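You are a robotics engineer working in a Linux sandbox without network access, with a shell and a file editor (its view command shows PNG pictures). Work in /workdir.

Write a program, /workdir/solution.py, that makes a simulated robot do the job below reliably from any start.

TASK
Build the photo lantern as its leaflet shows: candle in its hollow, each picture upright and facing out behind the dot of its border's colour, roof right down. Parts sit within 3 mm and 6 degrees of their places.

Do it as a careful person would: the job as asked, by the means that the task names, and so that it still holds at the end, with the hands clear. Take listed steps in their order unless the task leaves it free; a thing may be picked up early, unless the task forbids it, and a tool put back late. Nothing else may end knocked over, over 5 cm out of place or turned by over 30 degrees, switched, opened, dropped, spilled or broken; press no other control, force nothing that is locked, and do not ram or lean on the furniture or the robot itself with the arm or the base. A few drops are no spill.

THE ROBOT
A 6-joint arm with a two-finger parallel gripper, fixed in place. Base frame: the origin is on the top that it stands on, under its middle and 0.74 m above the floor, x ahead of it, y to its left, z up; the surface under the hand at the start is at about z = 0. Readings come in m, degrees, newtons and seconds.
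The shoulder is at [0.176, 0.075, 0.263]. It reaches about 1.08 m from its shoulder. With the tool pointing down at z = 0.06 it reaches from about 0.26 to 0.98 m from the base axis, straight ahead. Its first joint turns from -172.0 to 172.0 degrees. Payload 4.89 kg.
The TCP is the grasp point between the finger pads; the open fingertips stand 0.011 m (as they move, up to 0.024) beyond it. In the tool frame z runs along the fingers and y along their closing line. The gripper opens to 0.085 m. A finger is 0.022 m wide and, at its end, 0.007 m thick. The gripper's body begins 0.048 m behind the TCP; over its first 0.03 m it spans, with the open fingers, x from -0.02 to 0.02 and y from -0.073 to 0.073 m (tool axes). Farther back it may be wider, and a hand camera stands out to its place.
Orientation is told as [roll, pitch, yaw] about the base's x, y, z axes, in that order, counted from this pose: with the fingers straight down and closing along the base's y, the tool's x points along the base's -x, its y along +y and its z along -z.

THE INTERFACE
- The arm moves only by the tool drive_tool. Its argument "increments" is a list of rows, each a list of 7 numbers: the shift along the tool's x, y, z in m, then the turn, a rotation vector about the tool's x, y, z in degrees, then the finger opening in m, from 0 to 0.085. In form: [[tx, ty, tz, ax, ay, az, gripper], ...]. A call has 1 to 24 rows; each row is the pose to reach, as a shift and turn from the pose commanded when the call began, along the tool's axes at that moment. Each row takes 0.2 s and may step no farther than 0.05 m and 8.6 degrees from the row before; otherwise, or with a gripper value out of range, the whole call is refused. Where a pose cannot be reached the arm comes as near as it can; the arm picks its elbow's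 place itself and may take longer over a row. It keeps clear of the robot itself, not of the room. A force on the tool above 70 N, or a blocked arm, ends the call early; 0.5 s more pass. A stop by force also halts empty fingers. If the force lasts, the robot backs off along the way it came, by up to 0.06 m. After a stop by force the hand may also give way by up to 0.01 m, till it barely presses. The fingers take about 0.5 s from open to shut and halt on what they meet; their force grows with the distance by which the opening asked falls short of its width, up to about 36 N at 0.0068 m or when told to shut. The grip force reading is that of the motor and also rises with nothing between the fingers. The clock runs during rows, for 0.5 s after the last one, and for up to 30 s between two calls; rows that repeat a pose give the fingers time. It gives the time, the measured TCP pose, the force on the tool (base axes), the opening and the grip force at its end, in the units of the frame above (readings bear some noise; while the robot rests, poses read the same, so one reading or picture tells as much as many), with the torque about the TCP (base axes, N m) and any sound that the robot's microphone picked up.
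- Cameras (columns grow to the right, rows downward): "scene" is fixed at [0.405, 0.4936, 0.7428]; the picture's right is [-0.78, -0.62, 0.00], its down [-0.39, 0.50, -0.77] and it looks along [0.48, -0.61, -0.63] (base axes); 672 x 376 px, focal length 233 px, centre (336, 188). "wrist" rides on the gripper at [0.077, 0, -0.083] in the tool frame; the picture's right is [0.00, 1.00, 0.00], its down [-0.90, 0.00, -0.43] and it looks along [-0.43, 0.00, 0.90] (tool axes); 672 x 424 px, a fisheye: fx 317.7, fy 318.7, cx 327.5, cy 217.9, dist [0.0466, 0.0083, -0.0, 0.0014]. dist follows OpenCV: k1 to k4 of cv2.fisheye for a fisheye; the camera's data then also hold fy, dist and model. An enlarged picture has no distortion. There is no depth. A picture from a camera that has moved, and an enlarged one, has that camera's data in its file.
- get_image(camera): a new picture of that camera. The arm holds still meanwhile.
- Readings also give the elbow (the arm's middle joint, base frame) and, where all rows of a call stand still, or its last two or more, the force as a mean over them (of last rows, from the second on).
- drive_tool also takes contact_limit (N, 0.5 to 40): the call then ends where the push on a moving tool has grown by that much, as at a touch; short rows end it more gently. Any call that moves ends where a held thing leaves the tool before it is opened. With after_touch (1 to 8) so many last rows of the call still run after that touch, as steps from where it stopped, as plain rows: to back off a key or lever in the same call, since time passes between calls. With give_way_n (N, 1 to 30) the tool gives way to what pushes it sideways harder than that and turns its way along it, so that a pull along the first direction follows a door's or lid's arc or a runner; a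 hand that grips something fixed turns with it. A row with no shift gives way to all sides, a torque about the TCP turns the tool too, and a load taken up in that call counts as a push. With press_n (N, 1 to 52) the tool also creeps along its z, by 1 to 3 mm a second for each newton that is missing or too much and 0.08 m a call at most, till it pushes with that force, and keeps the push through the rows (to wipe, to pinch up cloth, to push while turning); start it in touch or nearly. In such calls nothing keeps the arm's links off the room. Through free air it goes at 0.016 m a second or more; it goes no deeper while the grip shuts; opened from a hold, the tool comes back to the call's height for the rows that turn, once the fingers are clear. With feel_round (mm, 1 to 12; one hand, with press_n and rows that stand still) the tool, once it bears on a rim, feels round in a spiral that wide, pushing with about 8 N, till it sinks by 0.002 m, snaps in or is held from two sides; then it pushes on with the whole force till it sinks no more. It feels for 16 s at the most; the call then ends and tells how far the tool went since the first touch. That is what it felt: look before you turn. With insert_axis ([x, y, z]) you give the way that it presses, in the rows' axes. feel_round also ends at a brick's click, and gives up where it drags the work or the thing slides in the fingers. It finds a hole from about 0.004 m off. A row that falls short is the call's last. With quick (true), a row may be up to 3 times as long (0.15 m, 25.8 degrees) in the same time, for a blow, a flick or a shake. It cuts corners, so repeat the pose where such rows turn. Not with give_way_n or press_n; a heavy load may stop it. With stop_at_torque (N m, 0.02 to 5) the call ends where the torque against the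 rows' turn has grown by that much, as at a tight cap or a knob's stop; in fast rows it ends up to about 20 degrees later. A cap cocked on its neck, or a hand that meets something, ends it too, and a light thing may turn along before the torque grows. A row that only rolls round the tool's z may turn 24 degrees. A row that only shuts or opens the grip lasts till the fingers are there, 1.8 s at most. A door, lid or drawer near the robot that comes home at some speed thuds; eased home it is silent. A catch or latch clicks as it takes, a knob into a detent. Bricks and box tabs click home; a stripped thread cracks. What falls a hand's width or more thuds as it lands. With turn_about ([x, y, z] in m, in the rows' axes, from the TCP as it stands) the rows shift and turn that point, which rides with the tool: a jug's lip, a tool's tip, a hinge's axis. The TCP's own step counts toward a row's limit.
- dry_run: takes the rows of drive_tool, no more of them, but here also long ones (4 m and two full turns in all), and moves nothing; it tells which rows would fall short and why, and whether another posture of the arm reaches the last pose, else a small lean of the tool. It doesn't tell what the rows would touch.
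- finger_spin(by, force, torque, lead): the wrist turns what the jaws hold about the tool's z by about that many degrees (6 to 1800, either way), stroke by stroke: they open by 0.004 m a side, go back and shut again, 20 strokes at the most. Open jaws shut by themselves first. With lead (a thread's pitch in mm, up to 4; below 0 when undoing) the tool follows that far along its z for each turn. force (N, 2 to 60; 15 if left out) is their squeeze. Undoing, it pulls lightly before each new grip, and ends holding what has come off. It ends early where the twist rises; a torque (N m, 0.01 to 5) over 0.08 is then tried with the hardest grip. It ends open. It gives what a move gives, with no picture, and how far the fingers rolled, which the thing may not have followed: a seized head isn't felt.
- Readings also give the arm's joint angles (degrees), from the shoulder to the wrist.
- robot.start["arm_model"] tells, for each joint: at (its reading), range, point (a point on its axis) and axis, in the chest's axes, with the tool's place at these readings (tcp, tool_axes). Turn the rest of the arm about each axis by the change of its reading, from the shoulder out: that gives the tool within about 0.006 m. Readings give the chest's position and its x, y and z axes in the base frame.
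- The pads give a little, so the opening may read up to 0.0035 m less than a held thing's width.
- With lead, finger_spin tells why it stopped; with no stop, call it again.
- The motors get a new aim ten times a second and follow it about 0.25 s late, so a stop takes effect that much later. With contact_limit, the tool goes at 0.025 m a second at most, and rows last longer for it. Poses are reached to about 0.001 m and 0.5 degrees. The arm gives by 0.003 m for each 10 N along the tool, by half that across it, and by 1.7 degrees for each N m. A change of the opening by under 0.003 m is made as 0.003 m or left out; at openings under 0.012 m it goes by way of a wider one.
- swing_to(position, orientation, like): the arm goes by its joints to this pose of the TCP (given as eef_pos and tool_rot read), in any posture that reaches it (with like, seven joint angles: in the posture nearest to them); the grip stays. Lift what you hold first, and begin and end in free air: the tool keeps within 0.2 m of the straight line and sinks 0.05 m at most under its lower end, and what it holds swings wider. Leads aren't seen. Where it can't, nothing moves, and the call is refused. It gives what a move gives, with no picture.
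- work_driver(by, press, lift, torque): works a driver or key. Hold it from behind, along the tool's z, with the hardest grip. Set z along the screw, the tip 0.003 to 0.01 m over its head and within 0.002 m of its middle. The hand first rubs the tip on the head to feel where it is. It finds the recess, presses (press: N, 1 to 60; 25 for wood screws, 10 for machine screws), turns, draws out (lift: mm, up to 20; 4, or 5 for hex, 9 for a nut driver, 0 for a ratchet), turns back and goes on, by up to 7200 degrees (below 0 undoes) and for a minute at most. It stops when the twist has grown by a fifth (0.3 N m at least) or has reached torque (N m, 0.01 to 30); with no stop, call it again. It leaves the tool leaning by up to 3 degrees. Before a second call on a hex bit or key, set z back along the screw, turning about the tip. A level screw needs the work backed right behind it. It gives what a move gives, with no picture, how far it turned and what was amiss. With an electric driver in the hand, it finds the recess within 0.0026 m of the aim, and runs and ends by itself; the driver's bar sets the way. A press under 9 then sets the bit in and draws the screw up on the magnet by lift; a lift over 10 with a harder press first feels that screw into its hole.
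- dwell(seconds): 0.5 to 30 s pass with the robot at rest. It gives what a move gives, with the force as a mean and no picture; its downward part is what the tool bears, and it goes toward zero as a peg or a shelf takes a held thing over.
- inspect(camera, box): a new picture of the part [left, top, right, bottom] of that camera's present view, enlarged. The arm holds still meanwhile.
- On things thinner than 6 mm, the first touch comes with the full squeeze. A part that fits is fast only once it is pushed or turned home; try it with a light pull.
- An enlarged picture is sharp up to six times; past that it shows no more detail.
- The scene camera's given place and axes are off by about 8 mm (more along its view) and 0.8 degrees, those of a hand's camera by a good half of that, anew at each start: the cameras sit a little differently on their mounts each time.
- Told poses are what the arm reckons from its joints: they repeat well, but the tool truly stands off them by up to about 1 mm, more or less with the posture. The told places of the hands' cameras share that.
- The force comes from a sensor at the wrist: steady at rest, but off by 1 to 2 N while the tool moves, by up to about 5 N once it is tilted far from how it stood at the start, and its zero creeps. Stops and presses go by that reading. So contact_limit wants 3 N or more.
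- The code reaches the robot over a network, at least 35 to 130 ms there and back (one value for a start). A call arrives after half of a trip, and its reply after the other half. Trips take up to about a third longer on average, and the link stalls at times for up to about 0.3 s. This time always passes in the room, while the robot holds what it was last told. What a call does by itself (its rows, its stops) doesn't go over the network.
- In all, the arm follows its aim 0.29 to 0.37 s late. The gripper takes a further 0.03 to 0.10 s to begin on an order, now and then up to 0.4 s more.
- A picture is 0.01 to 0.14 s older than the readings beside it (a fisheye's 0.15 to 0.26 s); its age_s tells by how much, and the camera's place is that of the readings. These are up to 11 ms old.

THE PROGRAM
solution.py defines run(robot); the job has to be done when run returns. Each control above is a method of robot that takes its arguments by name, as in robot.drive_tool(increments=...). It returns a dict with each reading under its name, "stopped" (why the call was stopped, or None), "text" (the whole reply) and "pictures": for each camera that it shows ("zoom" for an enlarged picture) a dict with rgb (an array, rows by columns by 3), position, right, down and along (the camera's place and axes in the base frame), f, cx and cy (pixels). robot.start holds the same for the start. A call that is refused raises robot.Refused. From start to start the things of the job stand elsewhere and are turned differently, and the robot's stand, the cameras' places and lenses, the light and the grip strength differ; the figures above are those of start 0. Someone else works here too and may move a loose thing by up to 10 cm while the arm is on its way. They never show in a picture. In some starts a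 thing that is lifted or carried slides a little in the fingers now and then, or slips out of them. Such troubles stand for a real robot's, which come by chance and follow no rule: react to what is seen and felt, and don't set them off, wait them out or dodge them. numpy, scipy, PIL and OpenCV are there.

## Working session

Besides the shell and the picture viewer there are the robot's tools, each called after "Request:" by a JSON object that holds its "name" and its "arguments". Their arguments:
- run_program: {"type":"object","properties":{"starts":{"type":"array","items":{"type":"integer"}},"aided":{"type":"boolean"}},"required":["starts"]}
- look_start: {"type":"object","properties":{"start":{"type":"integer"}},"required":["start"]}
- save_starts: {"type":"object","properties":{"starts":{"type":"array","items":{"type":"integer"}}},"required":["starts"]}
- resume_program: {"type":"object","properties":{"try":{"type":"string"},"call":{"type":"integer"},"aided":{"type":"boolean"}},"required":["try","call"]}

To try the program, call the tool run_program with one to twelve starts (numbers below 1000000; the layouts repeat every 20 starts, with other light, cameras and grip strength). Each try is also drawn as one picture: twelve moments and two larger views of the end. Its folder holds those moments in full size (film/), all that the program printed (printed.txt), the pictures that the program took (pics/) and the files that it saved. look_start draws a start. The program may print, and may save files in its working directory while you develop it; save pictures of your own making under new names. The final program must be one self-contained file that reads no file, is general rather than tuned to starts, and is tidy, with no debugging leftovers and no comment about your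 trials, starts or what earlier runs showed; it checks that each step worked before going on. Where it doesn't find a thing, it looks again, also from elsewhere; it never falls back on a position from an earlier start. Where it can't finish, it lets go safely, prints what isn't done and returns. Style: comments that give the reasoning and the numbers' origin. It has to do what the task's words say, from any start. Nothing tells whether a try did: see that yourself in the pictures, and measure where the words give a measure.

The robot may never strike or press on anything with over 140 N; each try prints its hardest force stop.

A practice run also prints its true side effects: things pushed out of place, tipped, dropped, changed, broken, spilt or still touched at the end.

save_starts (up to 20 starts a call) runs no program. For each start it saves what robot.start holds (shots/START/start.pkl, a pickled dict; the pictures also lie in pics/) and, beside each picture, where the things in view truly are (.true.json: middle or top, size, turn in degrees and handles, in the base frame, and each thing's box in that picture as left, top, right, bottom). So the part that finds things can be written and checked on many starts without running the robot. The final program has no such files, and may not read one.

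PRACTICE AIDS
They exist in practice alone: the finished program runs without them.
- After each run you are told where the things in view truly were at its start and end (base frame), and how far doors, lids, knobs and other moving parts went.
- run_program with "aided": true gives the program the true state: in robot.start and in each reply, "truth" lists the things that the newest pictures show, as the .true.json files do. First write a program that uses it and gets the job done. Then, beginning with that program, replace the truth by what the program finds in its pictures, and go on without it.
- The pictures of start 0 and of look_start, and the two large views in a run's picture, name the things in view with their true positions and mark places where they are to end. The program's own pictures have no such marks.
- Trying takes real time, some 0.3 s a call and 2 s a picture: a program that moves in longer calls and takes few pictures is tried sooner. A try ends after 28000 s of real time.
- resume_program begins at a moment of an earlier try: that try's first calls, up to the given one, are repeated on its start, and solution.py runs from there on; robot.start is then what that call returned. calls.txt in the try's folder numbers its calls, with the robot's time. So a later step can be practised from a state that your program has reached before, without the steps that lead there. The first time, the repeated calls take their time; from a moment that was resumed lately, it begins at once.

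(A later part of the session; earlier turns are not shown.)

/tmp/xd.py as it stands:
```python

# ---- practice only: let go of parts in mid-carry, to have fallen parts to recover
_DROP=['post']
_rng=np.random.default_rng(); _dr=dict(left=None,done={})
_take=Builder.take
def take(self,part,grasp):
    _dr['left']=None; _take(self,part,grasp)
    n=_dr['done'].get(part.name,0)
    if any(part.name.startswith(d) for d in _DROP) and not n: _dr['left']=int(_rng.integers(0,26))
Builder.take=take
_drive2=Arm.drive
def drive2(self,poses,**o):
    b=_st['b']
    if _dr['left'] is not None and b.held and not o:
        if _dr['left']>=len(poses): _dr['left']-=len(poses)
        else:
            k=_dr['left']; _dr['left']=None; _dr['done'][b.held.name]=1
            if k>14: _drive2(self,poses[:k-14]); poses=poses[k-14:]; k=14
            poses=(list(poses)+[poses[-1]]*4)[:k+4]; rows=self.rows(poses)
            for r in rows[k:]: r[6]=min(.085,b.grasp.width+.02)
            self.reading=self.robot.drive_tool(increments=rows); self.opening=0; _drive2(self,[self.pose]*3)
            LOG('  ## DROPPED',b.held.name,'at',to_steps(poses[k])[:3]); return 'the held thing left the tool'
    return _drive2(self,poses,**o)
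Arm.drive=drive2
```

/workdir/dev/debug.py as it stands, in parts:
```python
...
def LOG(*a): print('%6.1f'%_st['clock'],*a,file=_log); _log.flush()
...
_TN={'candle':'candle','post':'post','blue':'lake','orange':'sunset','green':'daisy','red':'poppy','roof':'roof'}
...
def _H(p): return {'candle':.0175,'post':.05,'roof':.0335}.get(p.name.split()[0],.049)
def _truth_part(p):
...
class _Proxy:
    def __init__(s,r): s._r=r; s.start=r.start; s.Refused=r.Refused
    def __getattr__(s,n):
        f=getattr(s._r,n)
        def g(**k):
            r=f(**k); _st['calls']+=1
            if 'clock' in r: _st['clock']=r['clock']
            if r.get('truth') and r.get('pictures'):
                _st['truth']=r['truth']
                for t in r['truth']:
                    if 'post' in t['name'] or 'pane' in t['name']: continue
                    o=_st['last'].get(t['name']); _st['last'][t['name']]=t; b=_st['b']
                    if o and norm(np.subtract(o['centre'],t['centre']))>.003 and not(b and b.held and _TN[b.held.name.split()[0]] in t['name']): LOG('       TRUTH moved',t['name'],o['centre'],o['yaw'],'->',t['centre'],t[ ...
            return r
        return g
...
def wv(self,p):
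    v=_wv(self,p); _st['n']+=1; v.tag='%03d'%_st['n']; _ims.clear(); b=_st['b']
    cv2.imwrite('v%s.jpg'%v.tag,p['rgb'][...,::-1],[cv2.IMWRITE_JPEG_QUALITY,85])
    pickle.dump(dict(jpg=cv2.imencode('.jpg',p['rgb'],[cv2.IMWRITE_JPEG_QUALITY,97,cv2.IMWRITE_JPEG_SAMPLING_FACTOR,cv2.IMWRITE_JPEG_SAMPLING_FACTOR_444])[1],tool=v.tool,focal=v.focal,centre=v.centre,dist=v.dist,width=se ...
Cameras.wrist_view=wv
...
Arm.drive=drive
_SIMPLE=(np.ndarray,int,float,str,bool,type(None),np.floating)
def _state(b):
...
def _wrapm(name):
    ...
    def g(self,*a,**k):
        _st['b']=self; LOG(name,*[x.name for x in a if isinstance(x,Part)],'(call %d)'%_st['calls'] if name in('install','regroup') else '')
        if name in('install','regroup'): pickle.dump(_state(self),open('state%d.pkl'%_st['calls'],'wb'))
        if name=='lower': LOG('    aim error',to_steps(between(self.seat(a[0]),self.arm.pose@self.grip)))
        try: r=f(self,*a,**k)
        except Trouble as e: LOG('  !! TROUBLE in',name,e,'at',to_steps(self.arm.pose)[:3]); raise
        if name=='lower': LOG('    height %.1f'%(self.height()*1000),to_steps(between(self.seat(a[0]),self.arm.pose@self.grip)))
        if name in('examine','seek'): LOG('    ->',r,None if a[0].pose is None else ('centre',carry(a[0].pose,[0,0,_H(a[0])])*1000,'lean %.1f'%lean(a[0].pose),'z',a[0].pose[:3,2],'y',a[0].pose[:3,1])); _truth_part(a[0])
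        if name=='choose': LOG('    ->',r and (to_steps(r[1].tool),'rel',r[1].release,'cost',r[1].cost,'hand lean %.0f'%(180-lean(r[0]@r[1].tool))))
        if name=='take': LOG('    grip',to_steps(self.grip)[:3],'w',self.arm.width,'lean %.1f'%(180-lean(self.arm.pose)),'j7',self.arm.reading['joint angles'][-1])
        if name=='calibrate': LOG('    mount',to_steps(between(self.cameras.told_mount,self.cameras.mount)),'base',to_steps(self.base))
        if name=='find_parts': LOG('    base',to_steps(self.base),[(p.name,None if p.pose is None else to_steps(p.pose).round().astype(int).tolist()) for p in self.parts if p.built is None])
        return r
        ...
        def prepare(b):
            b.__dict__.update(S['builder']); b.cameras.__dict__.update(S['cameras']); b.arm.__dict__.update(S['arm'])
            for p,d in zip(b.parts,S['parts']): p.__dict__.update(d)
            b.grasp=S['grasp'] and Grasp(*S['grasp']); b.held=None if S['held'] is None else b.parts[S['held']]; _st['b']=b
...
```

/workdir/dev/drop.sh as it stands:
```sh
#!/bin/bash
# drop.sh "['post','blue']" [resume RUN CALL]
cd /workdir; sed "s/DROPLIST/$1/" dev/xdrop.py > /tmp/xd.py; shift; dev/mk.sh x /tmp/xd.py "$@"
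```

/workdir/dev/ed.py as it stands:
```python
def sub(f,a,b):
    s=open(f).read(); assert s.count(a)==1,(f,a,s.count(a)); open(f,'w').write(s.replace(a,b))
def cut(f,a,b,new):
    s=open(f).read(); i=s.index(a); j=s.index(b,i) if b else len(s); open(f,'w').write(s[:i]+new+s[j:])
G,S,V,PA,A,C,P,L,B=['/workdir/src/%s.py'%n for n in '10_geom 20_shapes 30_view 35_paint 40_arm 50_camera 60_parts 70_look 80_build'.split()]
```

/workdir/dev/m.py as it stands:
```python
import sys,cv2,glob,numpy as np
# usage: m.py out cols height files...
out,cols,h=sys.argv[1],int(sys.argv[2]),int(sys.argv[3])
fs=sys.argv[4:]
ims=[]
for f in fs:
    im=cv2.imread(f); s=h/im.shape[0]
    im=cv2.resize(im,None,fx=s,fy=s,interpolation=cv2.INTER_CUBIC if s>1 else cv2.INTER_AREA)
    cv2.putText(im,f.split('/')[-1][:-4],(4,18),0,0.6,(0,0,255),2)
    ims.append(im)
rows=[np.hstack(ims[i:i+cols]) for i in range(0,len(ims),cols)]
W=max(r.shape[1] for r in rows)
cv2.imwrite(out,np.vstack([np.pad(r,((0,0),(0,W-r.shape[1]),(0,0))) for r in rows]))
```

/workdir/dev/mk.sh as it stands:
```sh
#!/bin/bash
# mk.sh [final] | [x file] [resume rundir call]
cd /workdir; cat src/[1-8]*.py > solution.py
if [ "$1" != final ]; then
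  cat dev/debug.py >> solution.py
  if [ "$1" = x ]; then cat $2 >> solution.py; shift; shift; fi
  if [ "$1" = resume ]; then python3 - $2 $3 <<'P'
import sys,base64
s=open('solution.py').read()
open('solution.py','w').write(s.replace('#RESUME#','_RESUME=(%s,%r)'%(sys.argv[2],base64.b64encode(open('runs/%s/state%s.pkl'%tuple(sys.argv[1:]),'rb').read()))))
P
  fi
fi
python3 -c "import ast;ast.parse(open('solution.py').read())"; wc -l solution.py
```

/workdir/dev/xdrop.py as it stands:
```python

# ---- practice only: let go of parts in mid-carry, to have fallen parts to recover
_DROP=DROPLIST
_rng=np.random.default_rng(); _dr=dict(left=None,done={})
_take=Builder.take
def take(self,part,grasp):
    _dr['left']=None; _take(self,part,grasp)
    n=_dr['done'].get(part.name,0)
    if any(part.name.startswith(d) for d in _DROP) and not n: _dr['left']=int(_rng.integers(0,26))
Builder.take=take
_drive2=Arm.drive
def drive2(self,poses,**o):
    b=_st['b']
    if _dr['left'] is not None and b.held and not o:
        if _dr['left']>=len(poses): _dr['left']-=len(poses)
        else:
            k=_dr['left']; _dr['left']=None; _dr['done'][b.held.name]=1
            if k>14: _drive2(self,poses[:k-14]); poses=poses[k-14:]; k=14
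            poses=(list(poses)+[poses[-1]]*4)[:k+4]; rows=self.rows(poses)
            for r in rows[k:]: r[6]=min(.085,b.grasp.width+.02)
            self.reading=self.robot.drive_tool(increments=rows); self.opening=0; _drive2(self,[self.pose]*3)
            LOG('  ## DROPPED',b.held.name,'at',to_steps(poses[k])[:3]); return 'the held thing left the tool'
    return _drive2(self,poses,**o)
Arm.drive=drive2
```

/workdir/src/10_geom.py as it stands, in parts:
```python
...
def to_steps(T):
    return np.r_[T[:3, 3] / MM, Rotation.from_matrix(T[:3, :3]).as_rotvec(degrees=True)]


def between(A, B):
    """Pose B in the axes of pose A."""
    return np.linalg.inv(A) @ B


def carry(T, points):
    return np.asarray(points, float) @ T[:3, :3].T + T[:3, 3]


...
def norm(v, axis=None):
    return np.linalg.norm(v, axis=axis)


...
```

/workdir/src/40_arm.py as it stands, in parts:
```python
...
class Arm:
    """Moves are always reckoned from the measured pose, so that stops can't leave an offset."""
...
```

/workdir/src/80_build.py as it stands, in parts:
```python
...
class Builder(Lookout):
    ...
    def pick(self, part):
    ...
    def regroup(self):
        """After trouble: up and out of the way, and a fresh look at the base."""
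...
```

```bash
cd /workdir; cat > dev/lg.sh <<'E'
#!/bin/bash
# lg.sh RUN : the recovery story of a run
grep -v "TRUTH held\|locate_base\|locate_posts\|look_at_held\|measure\|confirms\|find_base\|TROUBLE in \(pick\|install\)\| pick \|let_go\|calibrate\|TRUTH [a-ln-z]" /workdir/runs/$1/log.txt | sed 's/array//g; s/  */ /g' | cut -c1-170
E
chmod +x dev/lg.sh; python3 - <<'E'
exec(open('dev/ed.py').read())
cut('dev/debug.py',"def _truth_part(p):","class _Proxy",'''def _truth_part(p):
    c=[t for t in _st['truth'] or () if _TN[p.name.split()[0]] in t['name']]
    if p.pose is not None and c:
        m=carry(p.pose,[0,0,_H(p)]); t=min(c,key=lambda t:norm(t['centre']-m)); LOG('       true minus belief',(t['centre']-m)*1000,'yaw',t['yaw'],'tilt',t['tilt'])
    else: LOG('       true',[(t['centre'],t['tilt']) for t in c])
''')
E
dev/lg.sh 030_start0 | head -150
```

```text
 0.0 install candle (call 83)
 0.0 check candle 
 100.9 install post 1 (call 86)
 100.9 choose post 1 
 100.9 -> (([ 0., 0., 100., -180., 0., 0.]), 'rel', 0, 'cost', 0, 'hand lean 0')
 104.3 match 002 locate_standing POST [-3.3 -0.73 0.43 -0.11 0.24 0.16] share 0.95 n 147
 104.3 fit 002 locate_standing POST [-0.11 0.16 0.31 0.16 0.11 -0. ] share 0.95 n 162
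 104.3 choose post 1 
 104.3 -> (([ 0., 0., 100., -180., 0., 0.]), 'rel', 0, 'cost', 0, 'hand lean 0')
 104.3 take post 1 
 108.4 match 003 locate_near POST [-0.54 -0.53 -0.16 0.01 0.05 -0. ] share 0.92 n 114
 115.3 drive line {'contact_limit': 6} left [ 0.59 -0.11 -0.48 -0.15 0.3 -0.06] F [-0.7, 0.5, 0.5] w 0.0364 []
 120.1 grip [-0.75 0. 99.73] w 0.014 lean 0.2 j7 -44.9
 120.1 place post 1 
 125.8 ## DROPPED post 1 at [575.56 92.07 299.9 ]
 125.8 !! TROUBLE in place the arm didn't get there (the held thing left the tool) at [527.7 69.5 300. ]
 125.8 regroup (call 110)
 128.8 install post 1 (call 114)
 128.8 seek post 1 
 143.9 examine post 1 
 163.3 match 009 fit_all POST [-3.19 -5.63 -0.78 1.82 -0.12 0.79] share 0.74 n 171
 163.3 match 010 fit_all POST [-3.25 -5.37 0.96 -0.32 0.52 0.47] share 0.89 n 168
 163.3 match 011 fit_all POST [ 0.74 -1.32 -0.56 -1.29 -0.19 7.51] share 0.59 n 178
 163.3 match 012 fit_all POST [-3.32 -6.27 -0.76 0.5 -0.04 3.13] share 0.99 n 142
 163.3 match 009 fit_all POST [ 0.1 -0.34 -0.02 -0.04 -0.03 -0.67] share 0.78 n 171
 163.3 match 010 fit_all POST [-0.3 0.33 1.28 0.95 -0.34 -1.06] share 0.88 n 157
 163.3 match 011 fit_all POST [-0.46 -0.49 0.17 -0.07 0.06 4.35] share 0.94 n 175
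 163.3 match 012 fit_all POST [ 0.19 0.62 -0.65 0.1 0.01 1.53] share 0.99 n 142
 163.3 -> True ('centre', ([588.31, 28.97, 16.04]), 'lean 90.1', 'z', ([-0.1 , 0.99, -0. ]), 'y', ([ 0., -0., -1.]))
 163.3 -> None ('centre', ([588.31, 28.97, 16.04]), 'lean 90.1', 'z', ([-0.1 , 0.99, -0. ]), 'y', ([ 0., -0., -1.]))
 163.3 choose post 1 
 163.3 -> (([ 0. , 22.52, 95.98, 96.18, 96.18, -46.91]), 'rel', 0, 'cost', 9.999999999999998, 'hand lean 38')
 163.3 take post 1 
 174.5 match 013 locate_near POST [-0.63 -0.7 0.02 0.03 0.03 -0.06] share 0.99 n 92
 178.3 drive line {'contact_limit': 6} left [ 0.2 -0.47 -0.01 -0.18 -0.32 0.05] F [0.9, -0.9, -1.4] w 0.024 []
 184.8 grip [62.29 -0. 77.99] w 0.014 lean 38.3 j7 46.7
 184.8 place post 1 
 203.8 lower post 1 
 203.8 aim error [ 0.63 -0.47 14.1 0.26 -0.06 89.88]
 206.4 drive line {'contact_limit': 5} left [ 6.39 -0.04 4.82 0. -0. 0. ] F [0.7, -2.1, -1.8] w 0.014 stopped in row 10: touch []
 206.4 height 0.0 [ 0.77 -0.47 0. 0.26 -0.06 89.88]
 209.5 check post 1 
 214.5 install post 2 (call 184)
 214.5 choose post 2 
 214.5 -> (([ 0., 0., 100., -180., 0., 0.]), 'rel', 0, 'cost', 0, 'hand lean 0')
 218.3 match 019 locate_standing POST [ 4.91 -2.81 0.62 -0.02 0.36 0.17] share 0.93 n 163
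 218.3 fit 019 locate_standing POST [ 0.05 -0.09 0.33 0.03 0.02 0.04] share 0.93 n 163
 218.3 choose post 2 
 218.3 -> (([ 0., 0., 100., -180., 0., 0.]), 'rel', 0, 'cost', 0, 'hand lean 0')
 218.3 take post 2 
 222.5 match 020 locate_near POST [-0.85 -0.3 -0.02 -0.05 0.12 -0. ] share 0.88 n 115
 227.2 drive line {'contact_limit': 6} left [-0.16 0.37 -0.42 -0.24 0.04 0.3 ] F [-0.3, 0.3, -0.3] w 0.036 []
 231.5 grip [-0.08 0. 99.58] w 0.014 lean 0.4 j7 -38.6
 231.5 place post 2 
 239.9 ## DROPPED post 2 at [441.21 8.3 230.67]
 239.9 !! TROUBLE in place the arm didn't get there (the held thing left the tool) at [442. 7.8 160.4]
 239.9 regroup (call 209)
 244.1 install post 2 (call 213)
 244.1 place post 2 
 255.9 lower post 2 
 255.9 aim error [ 0.74 -1.61 15.12 -0.3 0.14 -179.86]
 258.5 drive line {'contact_limit': 5} left [-0.11 -0.36 8.01 -0. 0. 0. ] F [0.1, 0.2, 0.9] w 0.014 stopped in row 10: touch []
 258.5 height 0.0 [ 0.69 -1.25 0.02 -0.3 0.14 -179.86]
 261.6 check post 2 
 264.4 install post 3 (call 233)
 264.4 choose post 3 
 264.4 -> (([ 0. , 0. , 100. , -127.28, 127.28, 0. ]), 'rel', 0, 'cost', 0, 'hand lean 0')
 268.8 match 029 locate_standing POST [-6. -0.38 0.56 0.19 0.09 0.22] share 1.00 n 163
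 268.8 fit 029 locate_standing POST [ 0.08 -0.05 0.27 0.01 0.02 -0.02] share 1.00 n 163
 268.8 choose post 3 
 268.8 -> (([ 0. , 0. , 100. , -127.28, 127.28, 0. ]), 'rel', 0, 'cost', 0, 'hand lean 0')
 268.8 take post 3 
 273.1 match 030 locate_near POST [-0.23 -0.02 0.01 -0.11 -0.03 -0.01] share 0.91 n 114
 276.7 drive line {'contact_limit': 6} left [-0.16 -0.06 -0.45 -0. 0.07 -0.39] F [-0.1, -0.2, 0.2] w 0.036 []
 281.0 grip [ 0.13 0. 99.85] w 0.014 lean 0.3 j7 48.4
 281.0 place post 3 
 285.2 ## DROPPED post 3 at [711.4 175. 300. ]
 285.2 !! TROUBLE in place the arm didn't get there (the held thing left the tool) at [710.9 175.1 300. ]
 285.2 regroup (call 253)
 289.0 install post 3 (call 257)
 289.0 seek post 3 
 304.1 examine post 3 
 324.1 match 036 fit_all POST [-0.42 1.66 5.83 -1.51 1.12 -9.22] share 0.75 n 137
 324.1 match 037 fit_all POST [ -0.74 -1.31 6.6 0.45 1.64 -11.1 ] share 0.89 n 137
 324.1 match 038 fit_all POST [ -2.33 -0.45 2.46 -0.98 0.45 -10.55] share 0.70 n 140
 324.1 match 039 fit_all POST [-0.77 0.51 -3.27 -0.6 -1.34 -0.06] share 0.51 n 49
 324.1 match 036 fit_all POST [-1.68 -0.94 2.66 -0.46 0.09 -2.45] share 0.91 n 144
 324.1 match 037 fit_all POST [-1.04 -0.76 3.77 0.84 -0.02 -2.33] share 0.92 n 144
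 324.1 match 038 fit_all POST [-0.82 -0.7 -1.83 -0.61 0.32 -2.37] share 0.72 n 140
 324.1 match 039 fit_all POST [-1.32 -1.24 0.8 -0.3 0.03 -1.97] share 0.60 n 48
 324.1 -> True ('centre', ([711.68, 175.1 , 68.94]), 'lean 0.8', 'z', ([0. , 0.01, 1. ]), 'y', ([-0.69, 0.72, -0.01]))
 324.1 -> None ('centre', ([711.68, 175.1 , 68.94]), 'lean 0.8', 'z', ([0. , 0.01, 1. ]), 'y', ([-0.69, 0.72, -0.01]))
 324.1 choose post 3 
 324.1 -> (([ 0., 0., 100., 0., 180., 0.]), 'rel', 0, 'cost', 0, 'hand lean 1')
 324.1 take post 3 
 332.1 match 040 locate_near POST [ 0.06 -0.46 0.37 0.55 0.41 0.25] share 0.68 n 105
 339.0 drive line {'contact_limit': 6} left [ 0.06 -0.5 0.09 -0.14 -0.09 0.21] F [-0.3, -0.3, 0.3] w 0.036 []
 342.4 grip [ -0.1 0. 100.29] w 0.014 lean 1.1 j7 -40.3
 342.4 place post 3 
 353.9 lower post 3 
 353.9 aim error [ 0.06 -0.07 14.98 0.11 0.02 -89.89]
 356.6 drive line {'contact_limit': 5} left [-0.78 0.11 8.37 -0. 0. 0. ] F [-0.2, -0.3, 0.7] w 0.014 stopped in row 11: touch []
 356.6 height 0.4 [ -0.06 0.5 0.38 0.11 0.02 -89.89]
 359.7 check post 3 
 362.4 install post 4 (call 321)
 362.4 choose post 4 
 362.4 -> (([ 0. , 0. , 100. , -127.28, 127.28, 0. ]), 'rel', 0, 'cost', 0, 'hand lean 0')
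 364.6 match 046 locate_standing POST [-5.88 2.01 0.69 0.26 0.12 0.17] share 0.99 n 163
 364.6 fit 046 locate_standing POST [ 0.1 -0.06 0.35 0.02 0.03 -0.03] share 0.99 n 163
 364.6 choose post 4 
 364.6 -> (([ 0. , 0. , 100. , -127.28, 127.28, 0. ]), 'rel', 0, 'cost', 0, 'hand lean 0')
 364.6 take post 4 
 368.5 match 047 locate_near POST [-0.49 0.69 -0.09 -0.16 0.03 -0. ] share 0.90 n 114
 372.0 drive line {'contact_limit': 6} left [ 0.05 -0.04 0.66 0.01 -0.05 -0.23] F [-0.2, -0.2, 0.2] w 0.036 []
 377.4 grip [ -0.18 0. 100.56] w 0.014 lean 0.2 j7 41.6
 377.4 place post 4 
 385.2 ## DROPPED post 4 at [520.02 10.41 161.43]
 385.2 !! TROUBLE in place the arm didn't get there (the held thing left the tool) at [520. 10.9 161.5]
 385.2 regroup (call 346)
 388.5 install post 4 (call 350)
 388.5 place post 4 
 397.2 lower post 4 
 397.2 aim error [ -0.28 -0.01 14.65 0.29 -0.09 -179.93]
 399.9 drive line {'contact_limit': 5} left [ 0.53 0.21 8.64 0. 0. -0. ] F [0.3, -0.2, 0.1] w 0.014 stopped in row 10: touch []
 399.9 height 0.7 [ -0.65 -0.21 0.65 0.29 -0.09 -179.93]
 403.0 check post 4 
 405.7 install blue pane (call 368)
 405.7 choose blue pane 
 405.7 -> (([ 0., 0., 98., -180., 0., 0.]), 'rel', 0, 'cost', 0, 'hand lean 0')
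 409.9 match 056 locate_standing PANE [-1. -0.61 0.09 -1.89 0.12 0.22] share 0.84 n 102
 409.9 fit 056 locate_standing PANE [ 0.05 -0.24 0.28 -0.1 0.03 -0.1 ] share 0.75 n 102
 409.9 choose blue pane 
 409.9 -> (([ 0., 0., 98., -180., 0., 0.]), 'rel', 0, 'cost', 0, 'hand lean 2')
 409.9 take blue pane 
 413.6 match 057 locate_near PANE [-0.55 0.07 0.15 0.44 -0.2 0.55] share 0.74 n 102
 418.4 drive line {'contact_limit': 6} left [-0.18 0.76 -0.63 -0.03 0.12 0.05] F [-0.5, 0.2, 0.7] w 0.028 []
 422.8 grip [-0.3 0. 98.52] w 0.0024 lean 2.5 j7 67.0
 422.8 place blue pane 
 433.2 lower blue pane 
 433.2 aim error [ 0.11 0.37 114.74 -0.15 0.14 0.08]
 436.0 drive line {'contact_limit': 5} left [ 0.3 -0.56 0.04 0. 0. -0.1 ] F [-0.6, -0.4, -0.4] w 0.0024 []
 440.4 drive line {'contact_limit': 5} left [ 0.07 0.07 0.34 -0. -0. 0.1 ] F [-0.1, -0.2, 0.3] w 0.0024 []
 441.9 drive line {'contact_limit': 5} left [-0.02 -0.16 12.24 -0. 0. -0. ] F [0.0, 0.3, 1.0] w 0.0024 stopped in row 4: touch []
 441.9 height 4.2 [-0.27 -0.25 4.24 -0.15 0.14 0.08]
 445.0 check blue pane 
 447.7 install orange pane (call 406)
 447.7 choose orange pane 
 447.7 -> (([ 0., 0., 98., -180., 0., 0.]), 'rel', 0, 'cost', 0, 'hand lean 0')
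 451.6 match 063 locate_standing PANE [ 0.09 -1.38 0.03 -2.1 0.11 0.2 ] share 0.81 n 102
 451.6 fit 063 locate_standing PANE [ 0.04 -0.23 0.23 -0.08 0.03 -0.11] share 0.79 n 102
```

```bash
cd /workdir; dev/lg.sh 030_start0 | tail -42; python3 - <<'E'
exec(open('dev/ed.py').read())
f='dev/debug.py'
sub(f,"truth=_st['truth'],state","truth=_st['truth'],guess=_st.get('guess'),state")
sub(f,"        if name=='lower': LOG('    aim","        if name=='examine': _st['guess']=a[1]\n        if name=='lower': LOG('    aim")
sub('dev/xdrop.py',"poses=(list(poses)+[poses[-1]]*4)[:k+4]","poses=(list(poses)+[poses[-1]]*4)[:k+4]\n            if poses[-1][2,3]<poses[k][2,3]-.01: poses=poses[:k+1]+[poses[k]]*3\n            pass")
E
dev/drop.sh "['blue','orange','green','red','roof']" resume 028_start0 231
```

```text
 582.5 install roof (call 550)
 582.5 choose roof 
 582.5 -> (([ 0., 0., 62., 0., 180., 0.]), 'rel', 0, 'cost', 0, 'hand lean 0')
 590.1 match 084 locate_standing ROOF [ 0.79 2.85 0.43 0. -0.19 0.08] share 0.99 n 200
 590.1 fit 084 locate_standing ROOF [ 0.01 0.01 0.03 0. -0.06 0. ] share 0.99 n 200
 590.1 choose roof 
 590.1 -> (([ 0., 0., 62., 0., 180., 0.]), 'rel', 0, 'cost', 0, 'hand lean 0')
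 590.1 take roof 
 594.5 match 085 locate_near ROOF [-1.14 -0.42 0. -0.07 0.02 0.05] share 0.95 n 164
 599.3 drive line {'contact_limit': 6} left [ 0.21 -0.23 0.04 0.26 0.07 0.16] F [-0.1, -0.2, 0.2] w 0.054 []
 602.6 grip [ 0.29 0. 62.14] w 0.0316 lean 0.4 j7 -34.2
 602.6 place roof 
 606.6 drive swing {} left [ 57.47 -115.18 -0.8 0.5 0.3 42.37] F [0.7, 0.4, 0.4] w 0.0 stopped in row 7: the held thing left the tool ['heard: thud']
 606.6 regroup (call 571)
 610.0 TRUTH moved lantern roof [0.603, 0.244, 0.043] -135.0 -> [0.553, 0.154, 0.043] -171.0 0
 610.0 install roof (call 575)
 610.0 seek roof 
 625.1 examine roof 
 640.2 match 091 fit_all ROOF [ 2.22 -2.44 -1.55 4.15 0.7 -0.47] share 1.00 n 177
 640.2 match 092 fit_all ROOF [ 2.07 -1.44 -1.73 4.23 0.76 -0.42] share 1.00 n 176
 640.2 match 093 fit_all ROOF [ 3.29 -1.26 1.03 2.47 0.16 -0.08] share 0.69 n 177
 640.2 match 094 fit_all ROOF [ 1.72 -2.63 -1.93 4.04 0.77 -0.43] share 1.00 n 128
 640.2 match 091 fit_all ROOF [ 0.19 -0.29 0.51 0.01 -0.04 -0.03] share 1.00 n 177
 640.2 match 092 fit_all ROOF [0.03 0.7 0.24 0.09 0.01 0.03] share 0.99 n 177
 640.2 match 093 fit_all ROOF [ 0.75 0.12 -0.35 0.04 -0.11 0.01] share 0.99 n 177
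 640.2 match 094 fit_all ROOF [-0.3 -0.5 0.11 -0.1 0.02 0.01] share 1.00 n 128
 640.2 -> True ('centre', ([553.86, 153.94, 42.22]), 'lean 0.1', 'z', ([-0., 0., 1.]), 'y', ([-0.17, 0.99, -0. ]))
 640.2 -> None ('centre', ([553.86, 153.94, 42.22]), 'lean 0.1', 'z', ([-0., 0., 1.]), 'y', ([-0.17, 0.99, -0. ]))
 640.2 choose roof 
 640.2 -> (([ 0., 0., 62., 0., 180., 0.]), 'rel', 0, 'cost', 0, 'hand lean 0')
 640.2 take roof 
 646.9 match 095 locate_near ROOF [-0.68 0.09 0.28 0.01 -0.12 0.01] share 0.92 n 164
 653.9 drive line {'contact_limit': 6} left [ 0.07 0.13 -0.2 -0.18 -0.35 0.18] F [-0.1, 0.0, 0.2] w 0.054 []
 659.9 grip [ 0.31 0. 61.9 ] w 0.0316 lean 0.4 j7 -7.5
 659.9 place roof 
 672.3 lower roof 
 672.3 aim error [ -0.19 -0.45 14.98 -0.13 -0.17 -90.25]
 675.0 drive line {'contact_limit': 5} left [ 0.5 -0.25 7.98 -0. 0. 0. ] F [0.1, -0.2, 0.7] w 0.0316 stopped in row 10: touch []
 675.0 height -0.0 [ 0.07 -0.89 -0.02 -0.13 -0.17 -90.25]
 678.2 check roof 
 680.5 TRUTH moved lantern roof [0.481, 0.009, 0.193] 137.0 -> [0.481, 0.009, 0.169] 137.0 0
 680.5 park 
1760 solution.py
```

Request:
{"name": "resume_program", "arguments": {"try": "028_start0", "call": 231, "aided": true}}

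```text
start 0: the program ran to its end; ended at 470 s after 439 calls; force stops 0; side effects: none; picture: runs/031_start0/film.png
truly, at the start (base frame, m): plaster lantern base middle [0.48, 0.009, 0.022], turned 47.0 degrees; battery candle middle [0.56, 0.161, 0.027], turned -50.0 degrees; grooved post middle [0.749, 0.213, 0.073], turned -135.0 degrees; grooved post middle [0.711, 0.175, 0.073], turned -135.0 degrees; grooved post middle [0.672, 0.136, 0.073], turned -135.0 degrees; grooved post middle [0.634, 0.098, 0.073], turned -135.0 degrees; lake pane middle [0.323, -0.268, 0.058], turned -135.0 degrees; sunset pane middle [0.408, -0.183, 0.058], turned -135.0 degrees; daisy pane middle [0.326, -0.101, 0.058], turned -135.0 degrees; poppy pane middle [0.241, -0.186, 0.058], turned -135.0 degrees; lantern roof middle [0.603, 0.244, 0.043], turned -135.0 degrees; photo lantern leaflet middle [0.701, -0.186, 0.133], turned -136.0 degrees
truly, at the end (base frame, m): plaster lantern base middle [0.48, 0.009, 0.022], turned 47.0 degrees; battery candle middle [0.48, 0.01, 0.047], turned -93.0 degrees; grooved post middle [0.424, 0.007, 0.085], turned -133.0 degrees; grooved post middle [0.483, -0.047, 0.085], turned -133.0 degrees; grooved post middle [0.478, 0.065, 0.085], turned 138.0 degrees; grooved post middle [0.537, 0.012, 0.085], turned -133.0 degrees; lake pane middle [0.363, -0.137, 0.019], turned -135.0 degrees; sunset pane middle [0.408, -0.183, 0.058], turned -135.0 degrees; daisy pane middle [0.326, -0.101, 0.058], turned -135.0 degrees; poppy pane middle [0.241, -0.186, 0.058], turned -135.0 degrees; lantern roof middle [0.603, 0.244, 0.043], turned -135.0 degrees; photo lantern project board middle [0.479, 0.007, 0.013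], turned -135.0 degrees; photo lantern leaflet middle [0.701, -0.186, 0.133], turned -136.0 degrees
the arm didn't get there (the held thing left the tool)
the blue pane isn't in the fingers
the arm didn't get there (it fell short)
the blue pane can't be got at
the blue pane can't be got at
the arm didn't get there (it fell short)
Not done: blue pane, orange pane, green pane, red pane, roof
```

```bash
cd /workdir; dev/lg.sh 031_start0 | head -120
```

```text
 0.0 install candle (call 232)
 0.0 check candle 
 251.6 install post 1 (call 235)
 251.6 check post 1 
 253.2 install post 2 (call 238)
 253.2 check post 2 
 255.1 install post 3 (call 241)
 255.1 check post 3 
 257.0 install post 4 (call 244)
 257.0 check post 4 
 258.9 install blue pane (call 247)
 258.9 choose blue pane 
 258.9 -> (([ 0., 0., 98., -180., 0., 0.]), 'rel', 0, 'cost', 0, 'hand lean 0')
 263.2 match 006 locate_standing PANE [-1.26 -0.57 0.01 -1.93 0.11 0.28] share 0.77 n 102
 263.2 fit 006 locate_standing PANE [ 0.05 -0.27 0.26 -0.1 0.04 -0.12] share 0.76 n 102
 263.2 choose blue pane 
 263.2 -> (([ 0., 0., 98., -180., 0., 0.]), 'rel', 0, 'cost', 0, 'hand lean 2')
 263.2 take blue pane 
 267.0 match 007 locate_near PANE [-1.11 0.41 0.07 0.06 -0.15 0.2 ] share 0.74 n 102
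 273.7 drive line {'contact_limit': 6} left [0.12 0.69 0.23 0.01 0.19 0.26] F [-0.1, 0.0, 0.4] w 0.028 []
 279.3 grip [ 0.74 0. 98.58] w 0.0024 lean 2.2 j7 67.5
 279.3 place blue pane 
 284.9 ## DROPPED blue pane at [ 381.69 -135.84 300. ]
 284.9 !! TROUBLE in place the arm didn't get there (the held thing left the tool) at [429.6 -38.3 300.5]
 284.9 regroup (call 272)
 290.6 install blue pane (call 276)
 290.6 seek blue pane 
 305.7 examine blue pane 
 323.4 match 013 fit_all PANE [ 0.76 -1.45 2.47 3.7 0.15 -0.05] share 0.80 n 124
 323.4 match 014 fit_all PANE [-0.58 -1.4 1.48 2.52 0.4 -0.41] share 0.97 n 64
 323.4 match 015 fit_all PANE [-1.35 -0.69 1.87 3.89 0.5 -1. ] share 0.81 n 136
 323.4 match 016 fit_all PANE [ 0.43 -1.49 2.08 3.75 0.27 -0.31] share 0.82 n 105
 323.4 match 013 fit_all PANE [ 1.12 0.57 0.93 0.61 -0.19 0.33] share 0.80 n 123
 323.4 match 014 fit_all PANE [-0.26 -0.08 0.89 1.2 -0.06 0.1 ] share 0.97 n 60
 323.4 match 015 fit_all PANE [-0.66 0.56 0.13 0.81 0.15 -0.36] share 0.79 n 136
 323.4 match 016 fit_all PANE [ 0.82 0.28 0.53 1.06 -0.05 -0.04] share 0.83 n 105
 328.2 match 017 right_way_up PANE [ 0.19 -0.29 -0.32 0.25 -0.12 -0.12] share 0.90 n 79
 328.2 -> True ('centre', ([ 362.67, -137.23, 18.72]), 'lean 79.9', 'z', ([-0.7 , 0.7 , 0.18]), 'y', ([-0.13, 0.12, -0.98]))
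 328.2 true minus belief [0.33 0.23 0.28] yaw -135.0 tilt 79
 328.2 -> None ('centre', ([ 362.67, -137.23, 18.72]), 'lean 79.9', 'z', ([-0.7 , 0.7 , 0.18]), 'y', ([-0.13, 0.12, -0.98]))
 328.2 true minus belief [0.33 0.23 0.28] yaw -135.0 tilt 79
 328.2 choose blue pane 
 328.2 -> None
 328.2 lay_out blue pane 
 328.2 choose blue pane 
 328.2 -> (([ -0. , -15.98, 83.15, -105.38, 105.38, 36.28]), 'rel', 0.05500000000000001, 'cost', 8.0, 'hand lean 52')
 328.2 choose blue pane 
 328.2 -> (([ -0. , -15.98, 24.84, -83.74, 83.74, 58.63]), 'rel', 0.10300000000000001, 'cost', 12.0, 'hand lean 10')
 328.2 take blue pane 
 343.8 !! TROUBLE in take the arm didn't get there (it fell short) at [ 379.7 -157.2 128.6]
 343.8 !! TROUBLE in lay_out the arm didn't get there (it fell short) at [ 379.7 -157.2 128.6]
 343.8 regroup (call 370)
 352.8 install blue pane (call 376)
 352.8 choose blue pane 
 352.8 -> None
 352.8 lay_out blue pane 
 352.8 choose blue pane 
 352.8 -> (([ -0. , -15.98, 83.15, -105.38, 105.38, 36.28]), 'rel', 0.05500000000000001, 'cost', 8.0, 'hand lean 52')
 352.8 choose blue pane 
 352.8 -> None
 352.8 choose blue pane 
 352.8 -> (([ -0. , -15.98, 83.15, -105.38, 105.38, 36.28]), 'rel', 0.05500000000000001, 'cost', 8.0, 'hand lean 52')
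 352.8 choose blue pane 
 352.8 -> None
 352.8 choose blue pane 
 352.8 -> (([ -0. , -16.69, 78.64, -96.18, 96.18, 46.91]), 'rel', 0.05500000000000001, 'cost', 8.0, 'hand lean 38')
 352.8 choose blue pane 
 352.8 -> None
 352.8 choose blue pane 
 352.8 -> None
 352.8 regroup (call 478)
 367.2 install blue pane (call 481)
 367.2 seek blue pane 
 382.4 examine blue pane 
 401.1 match 024 fit_all PANE [1.63 0.45 2.48 4.49 0.38 0.01] share 0.81 n 136
 401.1 match 025 fit_all PANE [-0.26 -2.84 1.72 3.69 0.42 -0.85] share 0.98 n 62
 401.1 match 026 fit_all PANE [-0.39 -2.18 1.07 4.06 0.26 -1.56] share 0.89 n 136
 401.1 match 027 fit_all PANE [ 0.64 -3.04 1.44 4.48 0.34 -0.57] share 0.82 n 104
 401.1 match 024 fit_all PANE [ 0.19 1.05 1.12 0.62 0.03 -0.14] share 0.79 n 123
 401.1 match 025 fit_all PANE [-0.45 -0.21 1.17 1.26 -0.03 -0.1 ] share 0.98 n 60
 401.1 match 026 fit_all PANE [-0.13 0.43 -0.11 0.94 0.34 -0.42] share 0.85 n 135
 401.1 match 027 fit_all PANE [ 0.54 0.15 0.33 0.96 0.03 -0.2 ] share 0.81 n 105
 406.0 match 028 right_way_up PANE [-0.23 0.26 -0.18 0.37 0.15 0.07] share 0.90 n 78
 406.0 -> True ('centre', ([ 362.89, -137.17, 18.46]), 'lean 80.1', 'z', ([-0.7 , 0.69, 0.17]), 'y', ([-0.12, 0.12, -0.99]))
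 406.0 true minus belief [0.11 0.17 0.54] yaw -135.0 tilt 79
 406.0 -> None ('centre', ([ 362.89, -137.17, 18.46]), 'lean 80.1', 'z', ([-0.7 , 0.69, 0.17]), 'y', ([-0.12, 0.12, -0.99]))
 406.0 true minus belief [0.11 0.17 0.54] yaw -135.0 tilt 79
 406.0 choose blue pane 
 406.0 -> None
 406.0 lay_out blue pane 
 406.0 choose blue pane 
 406.0 -> (([ -0. , -15.98, 83.15, -105.38, 105.38, 36.28]), 'rel', 0.05500000000000001, 'cost', 8.0, 'hand lean 52')
 406.0 choose blue pane 
 406.0 -> None
 406.0 choose blue pane 
 406.0 -> (([ -0. , -15.98, 83.15, -105.38, 105.38, 36.28]), 'rel', 0.05500000000000001, 'cost', 8.0, 'hand lean 52')
 406.0 choose blue pane 
 406.0 -> None
 406.0 choose blue pane 
 406.0 -> (([ -0. , -16.69, 78.64, -96.18, 96.18, 46.91]), 'rel', 0.05500000000000001, 'cost', 8.0, 'hand lean 38')
 406.0 choose blue pane 
 406.0 -> None
 406.0 choose blue pane 
 406.0 -> None
 406.0 regroup (call 605)
 419.8 install blue pane (call 609)
 419.8 seek blue pane 
 435.7 examine blue pane 
 451.4 match 034 fit_all PANE [ 1. -1.52 2.14 3.24 0.33 0.04] share 0.82 n 136
 451.4 match 035 fit_all PANE [-0.49 -1.82 1.44 2.27 0.37 -0.49] share 0.97 n 62
 451.4 match 036 fit_all PANE [-1.19 -1.08 1.48 3.7 0.43 -0.86] share 0.85 n 133
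 451.4 match 037 fit_all PANE [ 0.94 -2.02 1.85 3.57 0.25 -0.38] share 0.82 n 105
 451.4 match 034 fit_all PANE [1. 0.79 0.89 0.42 0.04 0.24] share 0.79 n 136
 451.4 match 035 fit_all PANE [-0.37 0.11 1.17 1.2 -0.03 -0.06] share 0.98 n 60
 451.4 match 036 fit_all PANE [-0.79 1.03 0.09 0.82 0.15 -0.35] share 0.87 n 132
 451.4 match 037 fit_all PANE [ 1.1 0.42 0.63 1.08 -0.01 0.1 ] share 0.82 n 105
 456.1 match 038 right_way_up PANE [-0.39 -1.21 0.37 0.55 0.1 0.08] share 0.90 n 77
 456.1 -> True ('centre', ([ 363.11, -137.32, 17.72]), 'lean 80.1', 'z', ([-0.7 , 0.69, 0.17]), 'y', ([-0.12, 0.12, -0.99]))
 456.1 true minus belief [-0.11 0.32 1.28] yaw -135.0 tilt 79
 456.1 -> None ('centre', ([ 363.11, -137.32, 17.72]), 'lean 80.1', 'z', ([-0.7 , 0.69, 0.17]), 'y', ([-0.12, 0.12, -0.99]))
```

```bash
cd /workdir; python3 dev/m.py view/a.png 3 420 runs/031_start0/v0{13,14,15,16,17}.jpg; ls view/a.png; grep -n "falls short\|fall short\|fell" runs/031_start0/calls.txt | head; sed -n 345,358p runs/031_start0/calls.txt | cut -c1-200
```

```text
view/a.png
345 330.8 s dry_run
346 330.8 s dry_run
347 330.9 s dry_run
348 330.9 s dry_run
349 331.0 s dry_run
350 331.1 s dry_run
351 331.1 s dry_run
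352 331.2 s dry_run
353 331.2 s dry_run
354 333.3 s dry_run
355 333.4 s dry_run
356 333.4 s dry_run
357 333.9 s dry_run
358 333.9 s dry_run
```

View /workdir/view/a.png

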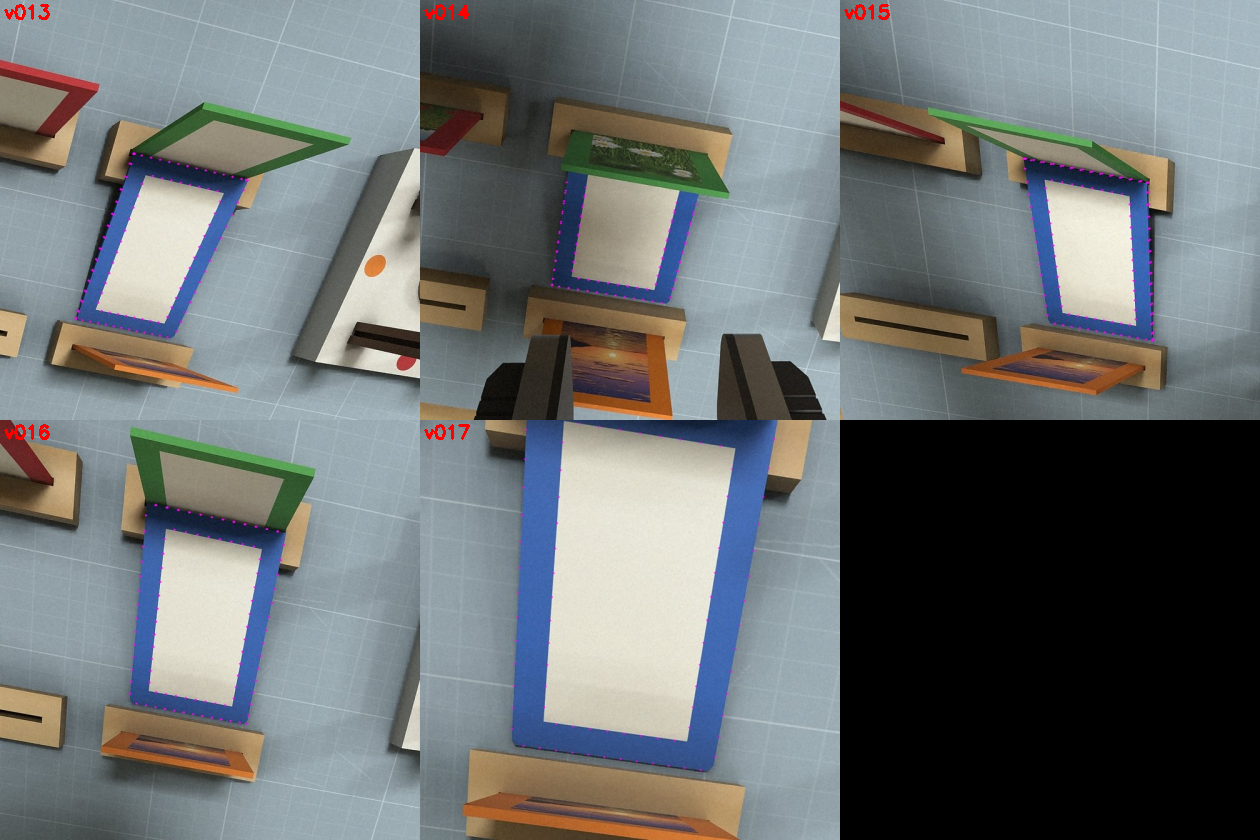

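```bash
cd /workdir; sed -n 360,372p runs/031_start0/calls.txt | cut -c1-300; python3 - <<'E'
exec(open('dev/ed.py').read())
sub('dev/debug.py',"_SIMPLE=","""_expect=Arm.expect
def expect(self,goal,stopped):
    try: _expect(self,goal,stopped)
    except Trouble:
        if not stopped: LOG('      short of',to_steps(goal),'by',to_steps(between(self.pose,goal)),self.reading['text'][:700].replace('\\n',' | '))
        raise
Arm.expect=expect
_SIMPLE=""")
E
cat > /tmp/xq.py <<'E'

def experiment(robot):
    b=Builder(robot); b.prepare(); b.regroup(); p=b.parts[5]
    try: b.pick(p)
    except Trouble as e: print(e)
E
dev/mk.sh x /tmp/xq.py resume 031_start0 272
```

```text
360 334.0 s dry_run
361 334.1 s dry_run
362 334.1 s dry_run
363 334.2 s dry_run
364 334.2 s dry_run
365 334.3 s dry_run
366 334.3 s dry_run
367 335.6 s drive_tool
368 340.2 s drive_tool
369 342.1 s drive_tool
370 343.8 s drive_tool
371 345.6 s drive_tool
372 345.7 s dry_run
1746 solution.py
```

Request:
{"name": "resume_program", "arguments": {"try": "031_start0", "call": 272, "aided": true}}

```text
start 0: the program ran to its end; ended at 345 s after 177 calls; force stops 0; side effects: none; picture: runs/032_start0/film.png
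truly, at the start (base frame, m): plaster lantern base middle [0.48, 0.009, 0.022], turned 47.0 degrees; battery candle middle [0.56, 0.161, 0.027], turned -50.0 degrees; grooved post middle [0.749, 0.213, 0.073], turned -135.0 degrees; grooved post middle [0.711, 0.175, 0.073], turned -135.0 degrees; grooved post middle [0.672, 0.136, 0.073], turned -135.0 degrees; grooved post middle [0.634, 0.098, 0.073], turned -135.0 degrees; lake pane middle [0.323, -0.268, 0.058], turned -135.0 degrees; sunset pane middle [0.408, -0.183, 0.058], turned -135.0 degrees; daisy pane middle [0.326, -0.101, 0.058], turned -135.0 degrees; poppy pane middle [0.241, -0.186, 0.058], turned -135.0 degrees; lantern roof middle [0.603, 0.244, 0.043], turned -135.0 degrees; photo lantern leaflet middle [0.701, -0.186, 0.133], turned -136.0 degrees
truly, at the end (base frame, m): plaster lantern base middle [0.48, 0.009, 0.022], turned 47.0 degrees; battery candle middle [0.48, 0.01, 0.047], turned -93.0 degrees; grooved post middle [0.424, 0.007, 0.085], turned -133.0 degrees; grooved post middle [0.483, -0.047, 0.085], turned -133.0 degrees; grooved post middle [0.478, 0.065, 0.085], turned 138.0 degrees; grooved post middle [0.537, 0.012, 0.085], turned -133.0 degrees; lake pane middle [0.363, -0.137, 0.019], turned -135.0 degrees; sunset pane middle [0.408, -0.183, 0.058], turned -135.0 degrees; daisy pane middle [0.325, -0.101, 0.058], turned -135.0 degrees; poppy pane middle [0.241, -0.186, 0.058], turned -135.0 degrees; lantern roof middle [0.603, 0.244, 0.043], turned -135.0 degrees; photo lantern leaflet middle [0.701, -0.186, 0.133], turned -136.0 degrees; photo lantern project board middle [0.479, 0.007, 0.013], turned -135.0 degrees
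the blue pane isn't in the fingers
the blue pane can't be got at
```

```bash
cd /workdir; grep -v "fit_all" runs/032_start0/log.txt | cut -c1-900 | tail -20
```

```text
 329.6     -> None ('centre', array([ 362.37, -137.47,   19.06]), 'lean 79.8', 'z', array([-0.7 ,  0.7 ,  0.18]), 'y', array([-0.13,  0.12, -0.98]))
 329.6        true minus belief [ 0.63  0.47 -0.06] yaw -135.0 tilt 79
 329.6 choose blue pane 
 329.6     -> None
 329.6 lay_out blue pane 
 329.6 choose blue pane 
 329.6     -> (array([  -0.  ,  -15.98,   83.15, -105.38,  105.38,   36.28]), 'rel', 0.05500000000000001, 'cost', 8.0, 'hand lean 52')
 329.6 choose blue pane 
 329.6     -> None
 329.6 choose blue pane 
 329.6     -> (array([  -0.  ,  -15.98,   83.15, -105.38,  105.38,   36.28]), 'rel', 0.05500000000000001, 'cost', 8.0, 'hand lean 52')
 329.6 choose blue pane 
 329.6     -> None
 329.6 choose blue pane 
 329.6     -> (array([ -0.  , -16.69,  78.64, -96.18,  96.18,  46.91]), 'rel', 0.05500000000000001, 'cost', 8.0, 'hand lean 38')
 329.6 choose blue pane 
 329.6     -> None
 329.6 choose blue pane 
 329.6     -> None
 329.6   !! TROUBLE in pick the blue pane can't be got at at [ 449.1 -209.1  239.5]
```

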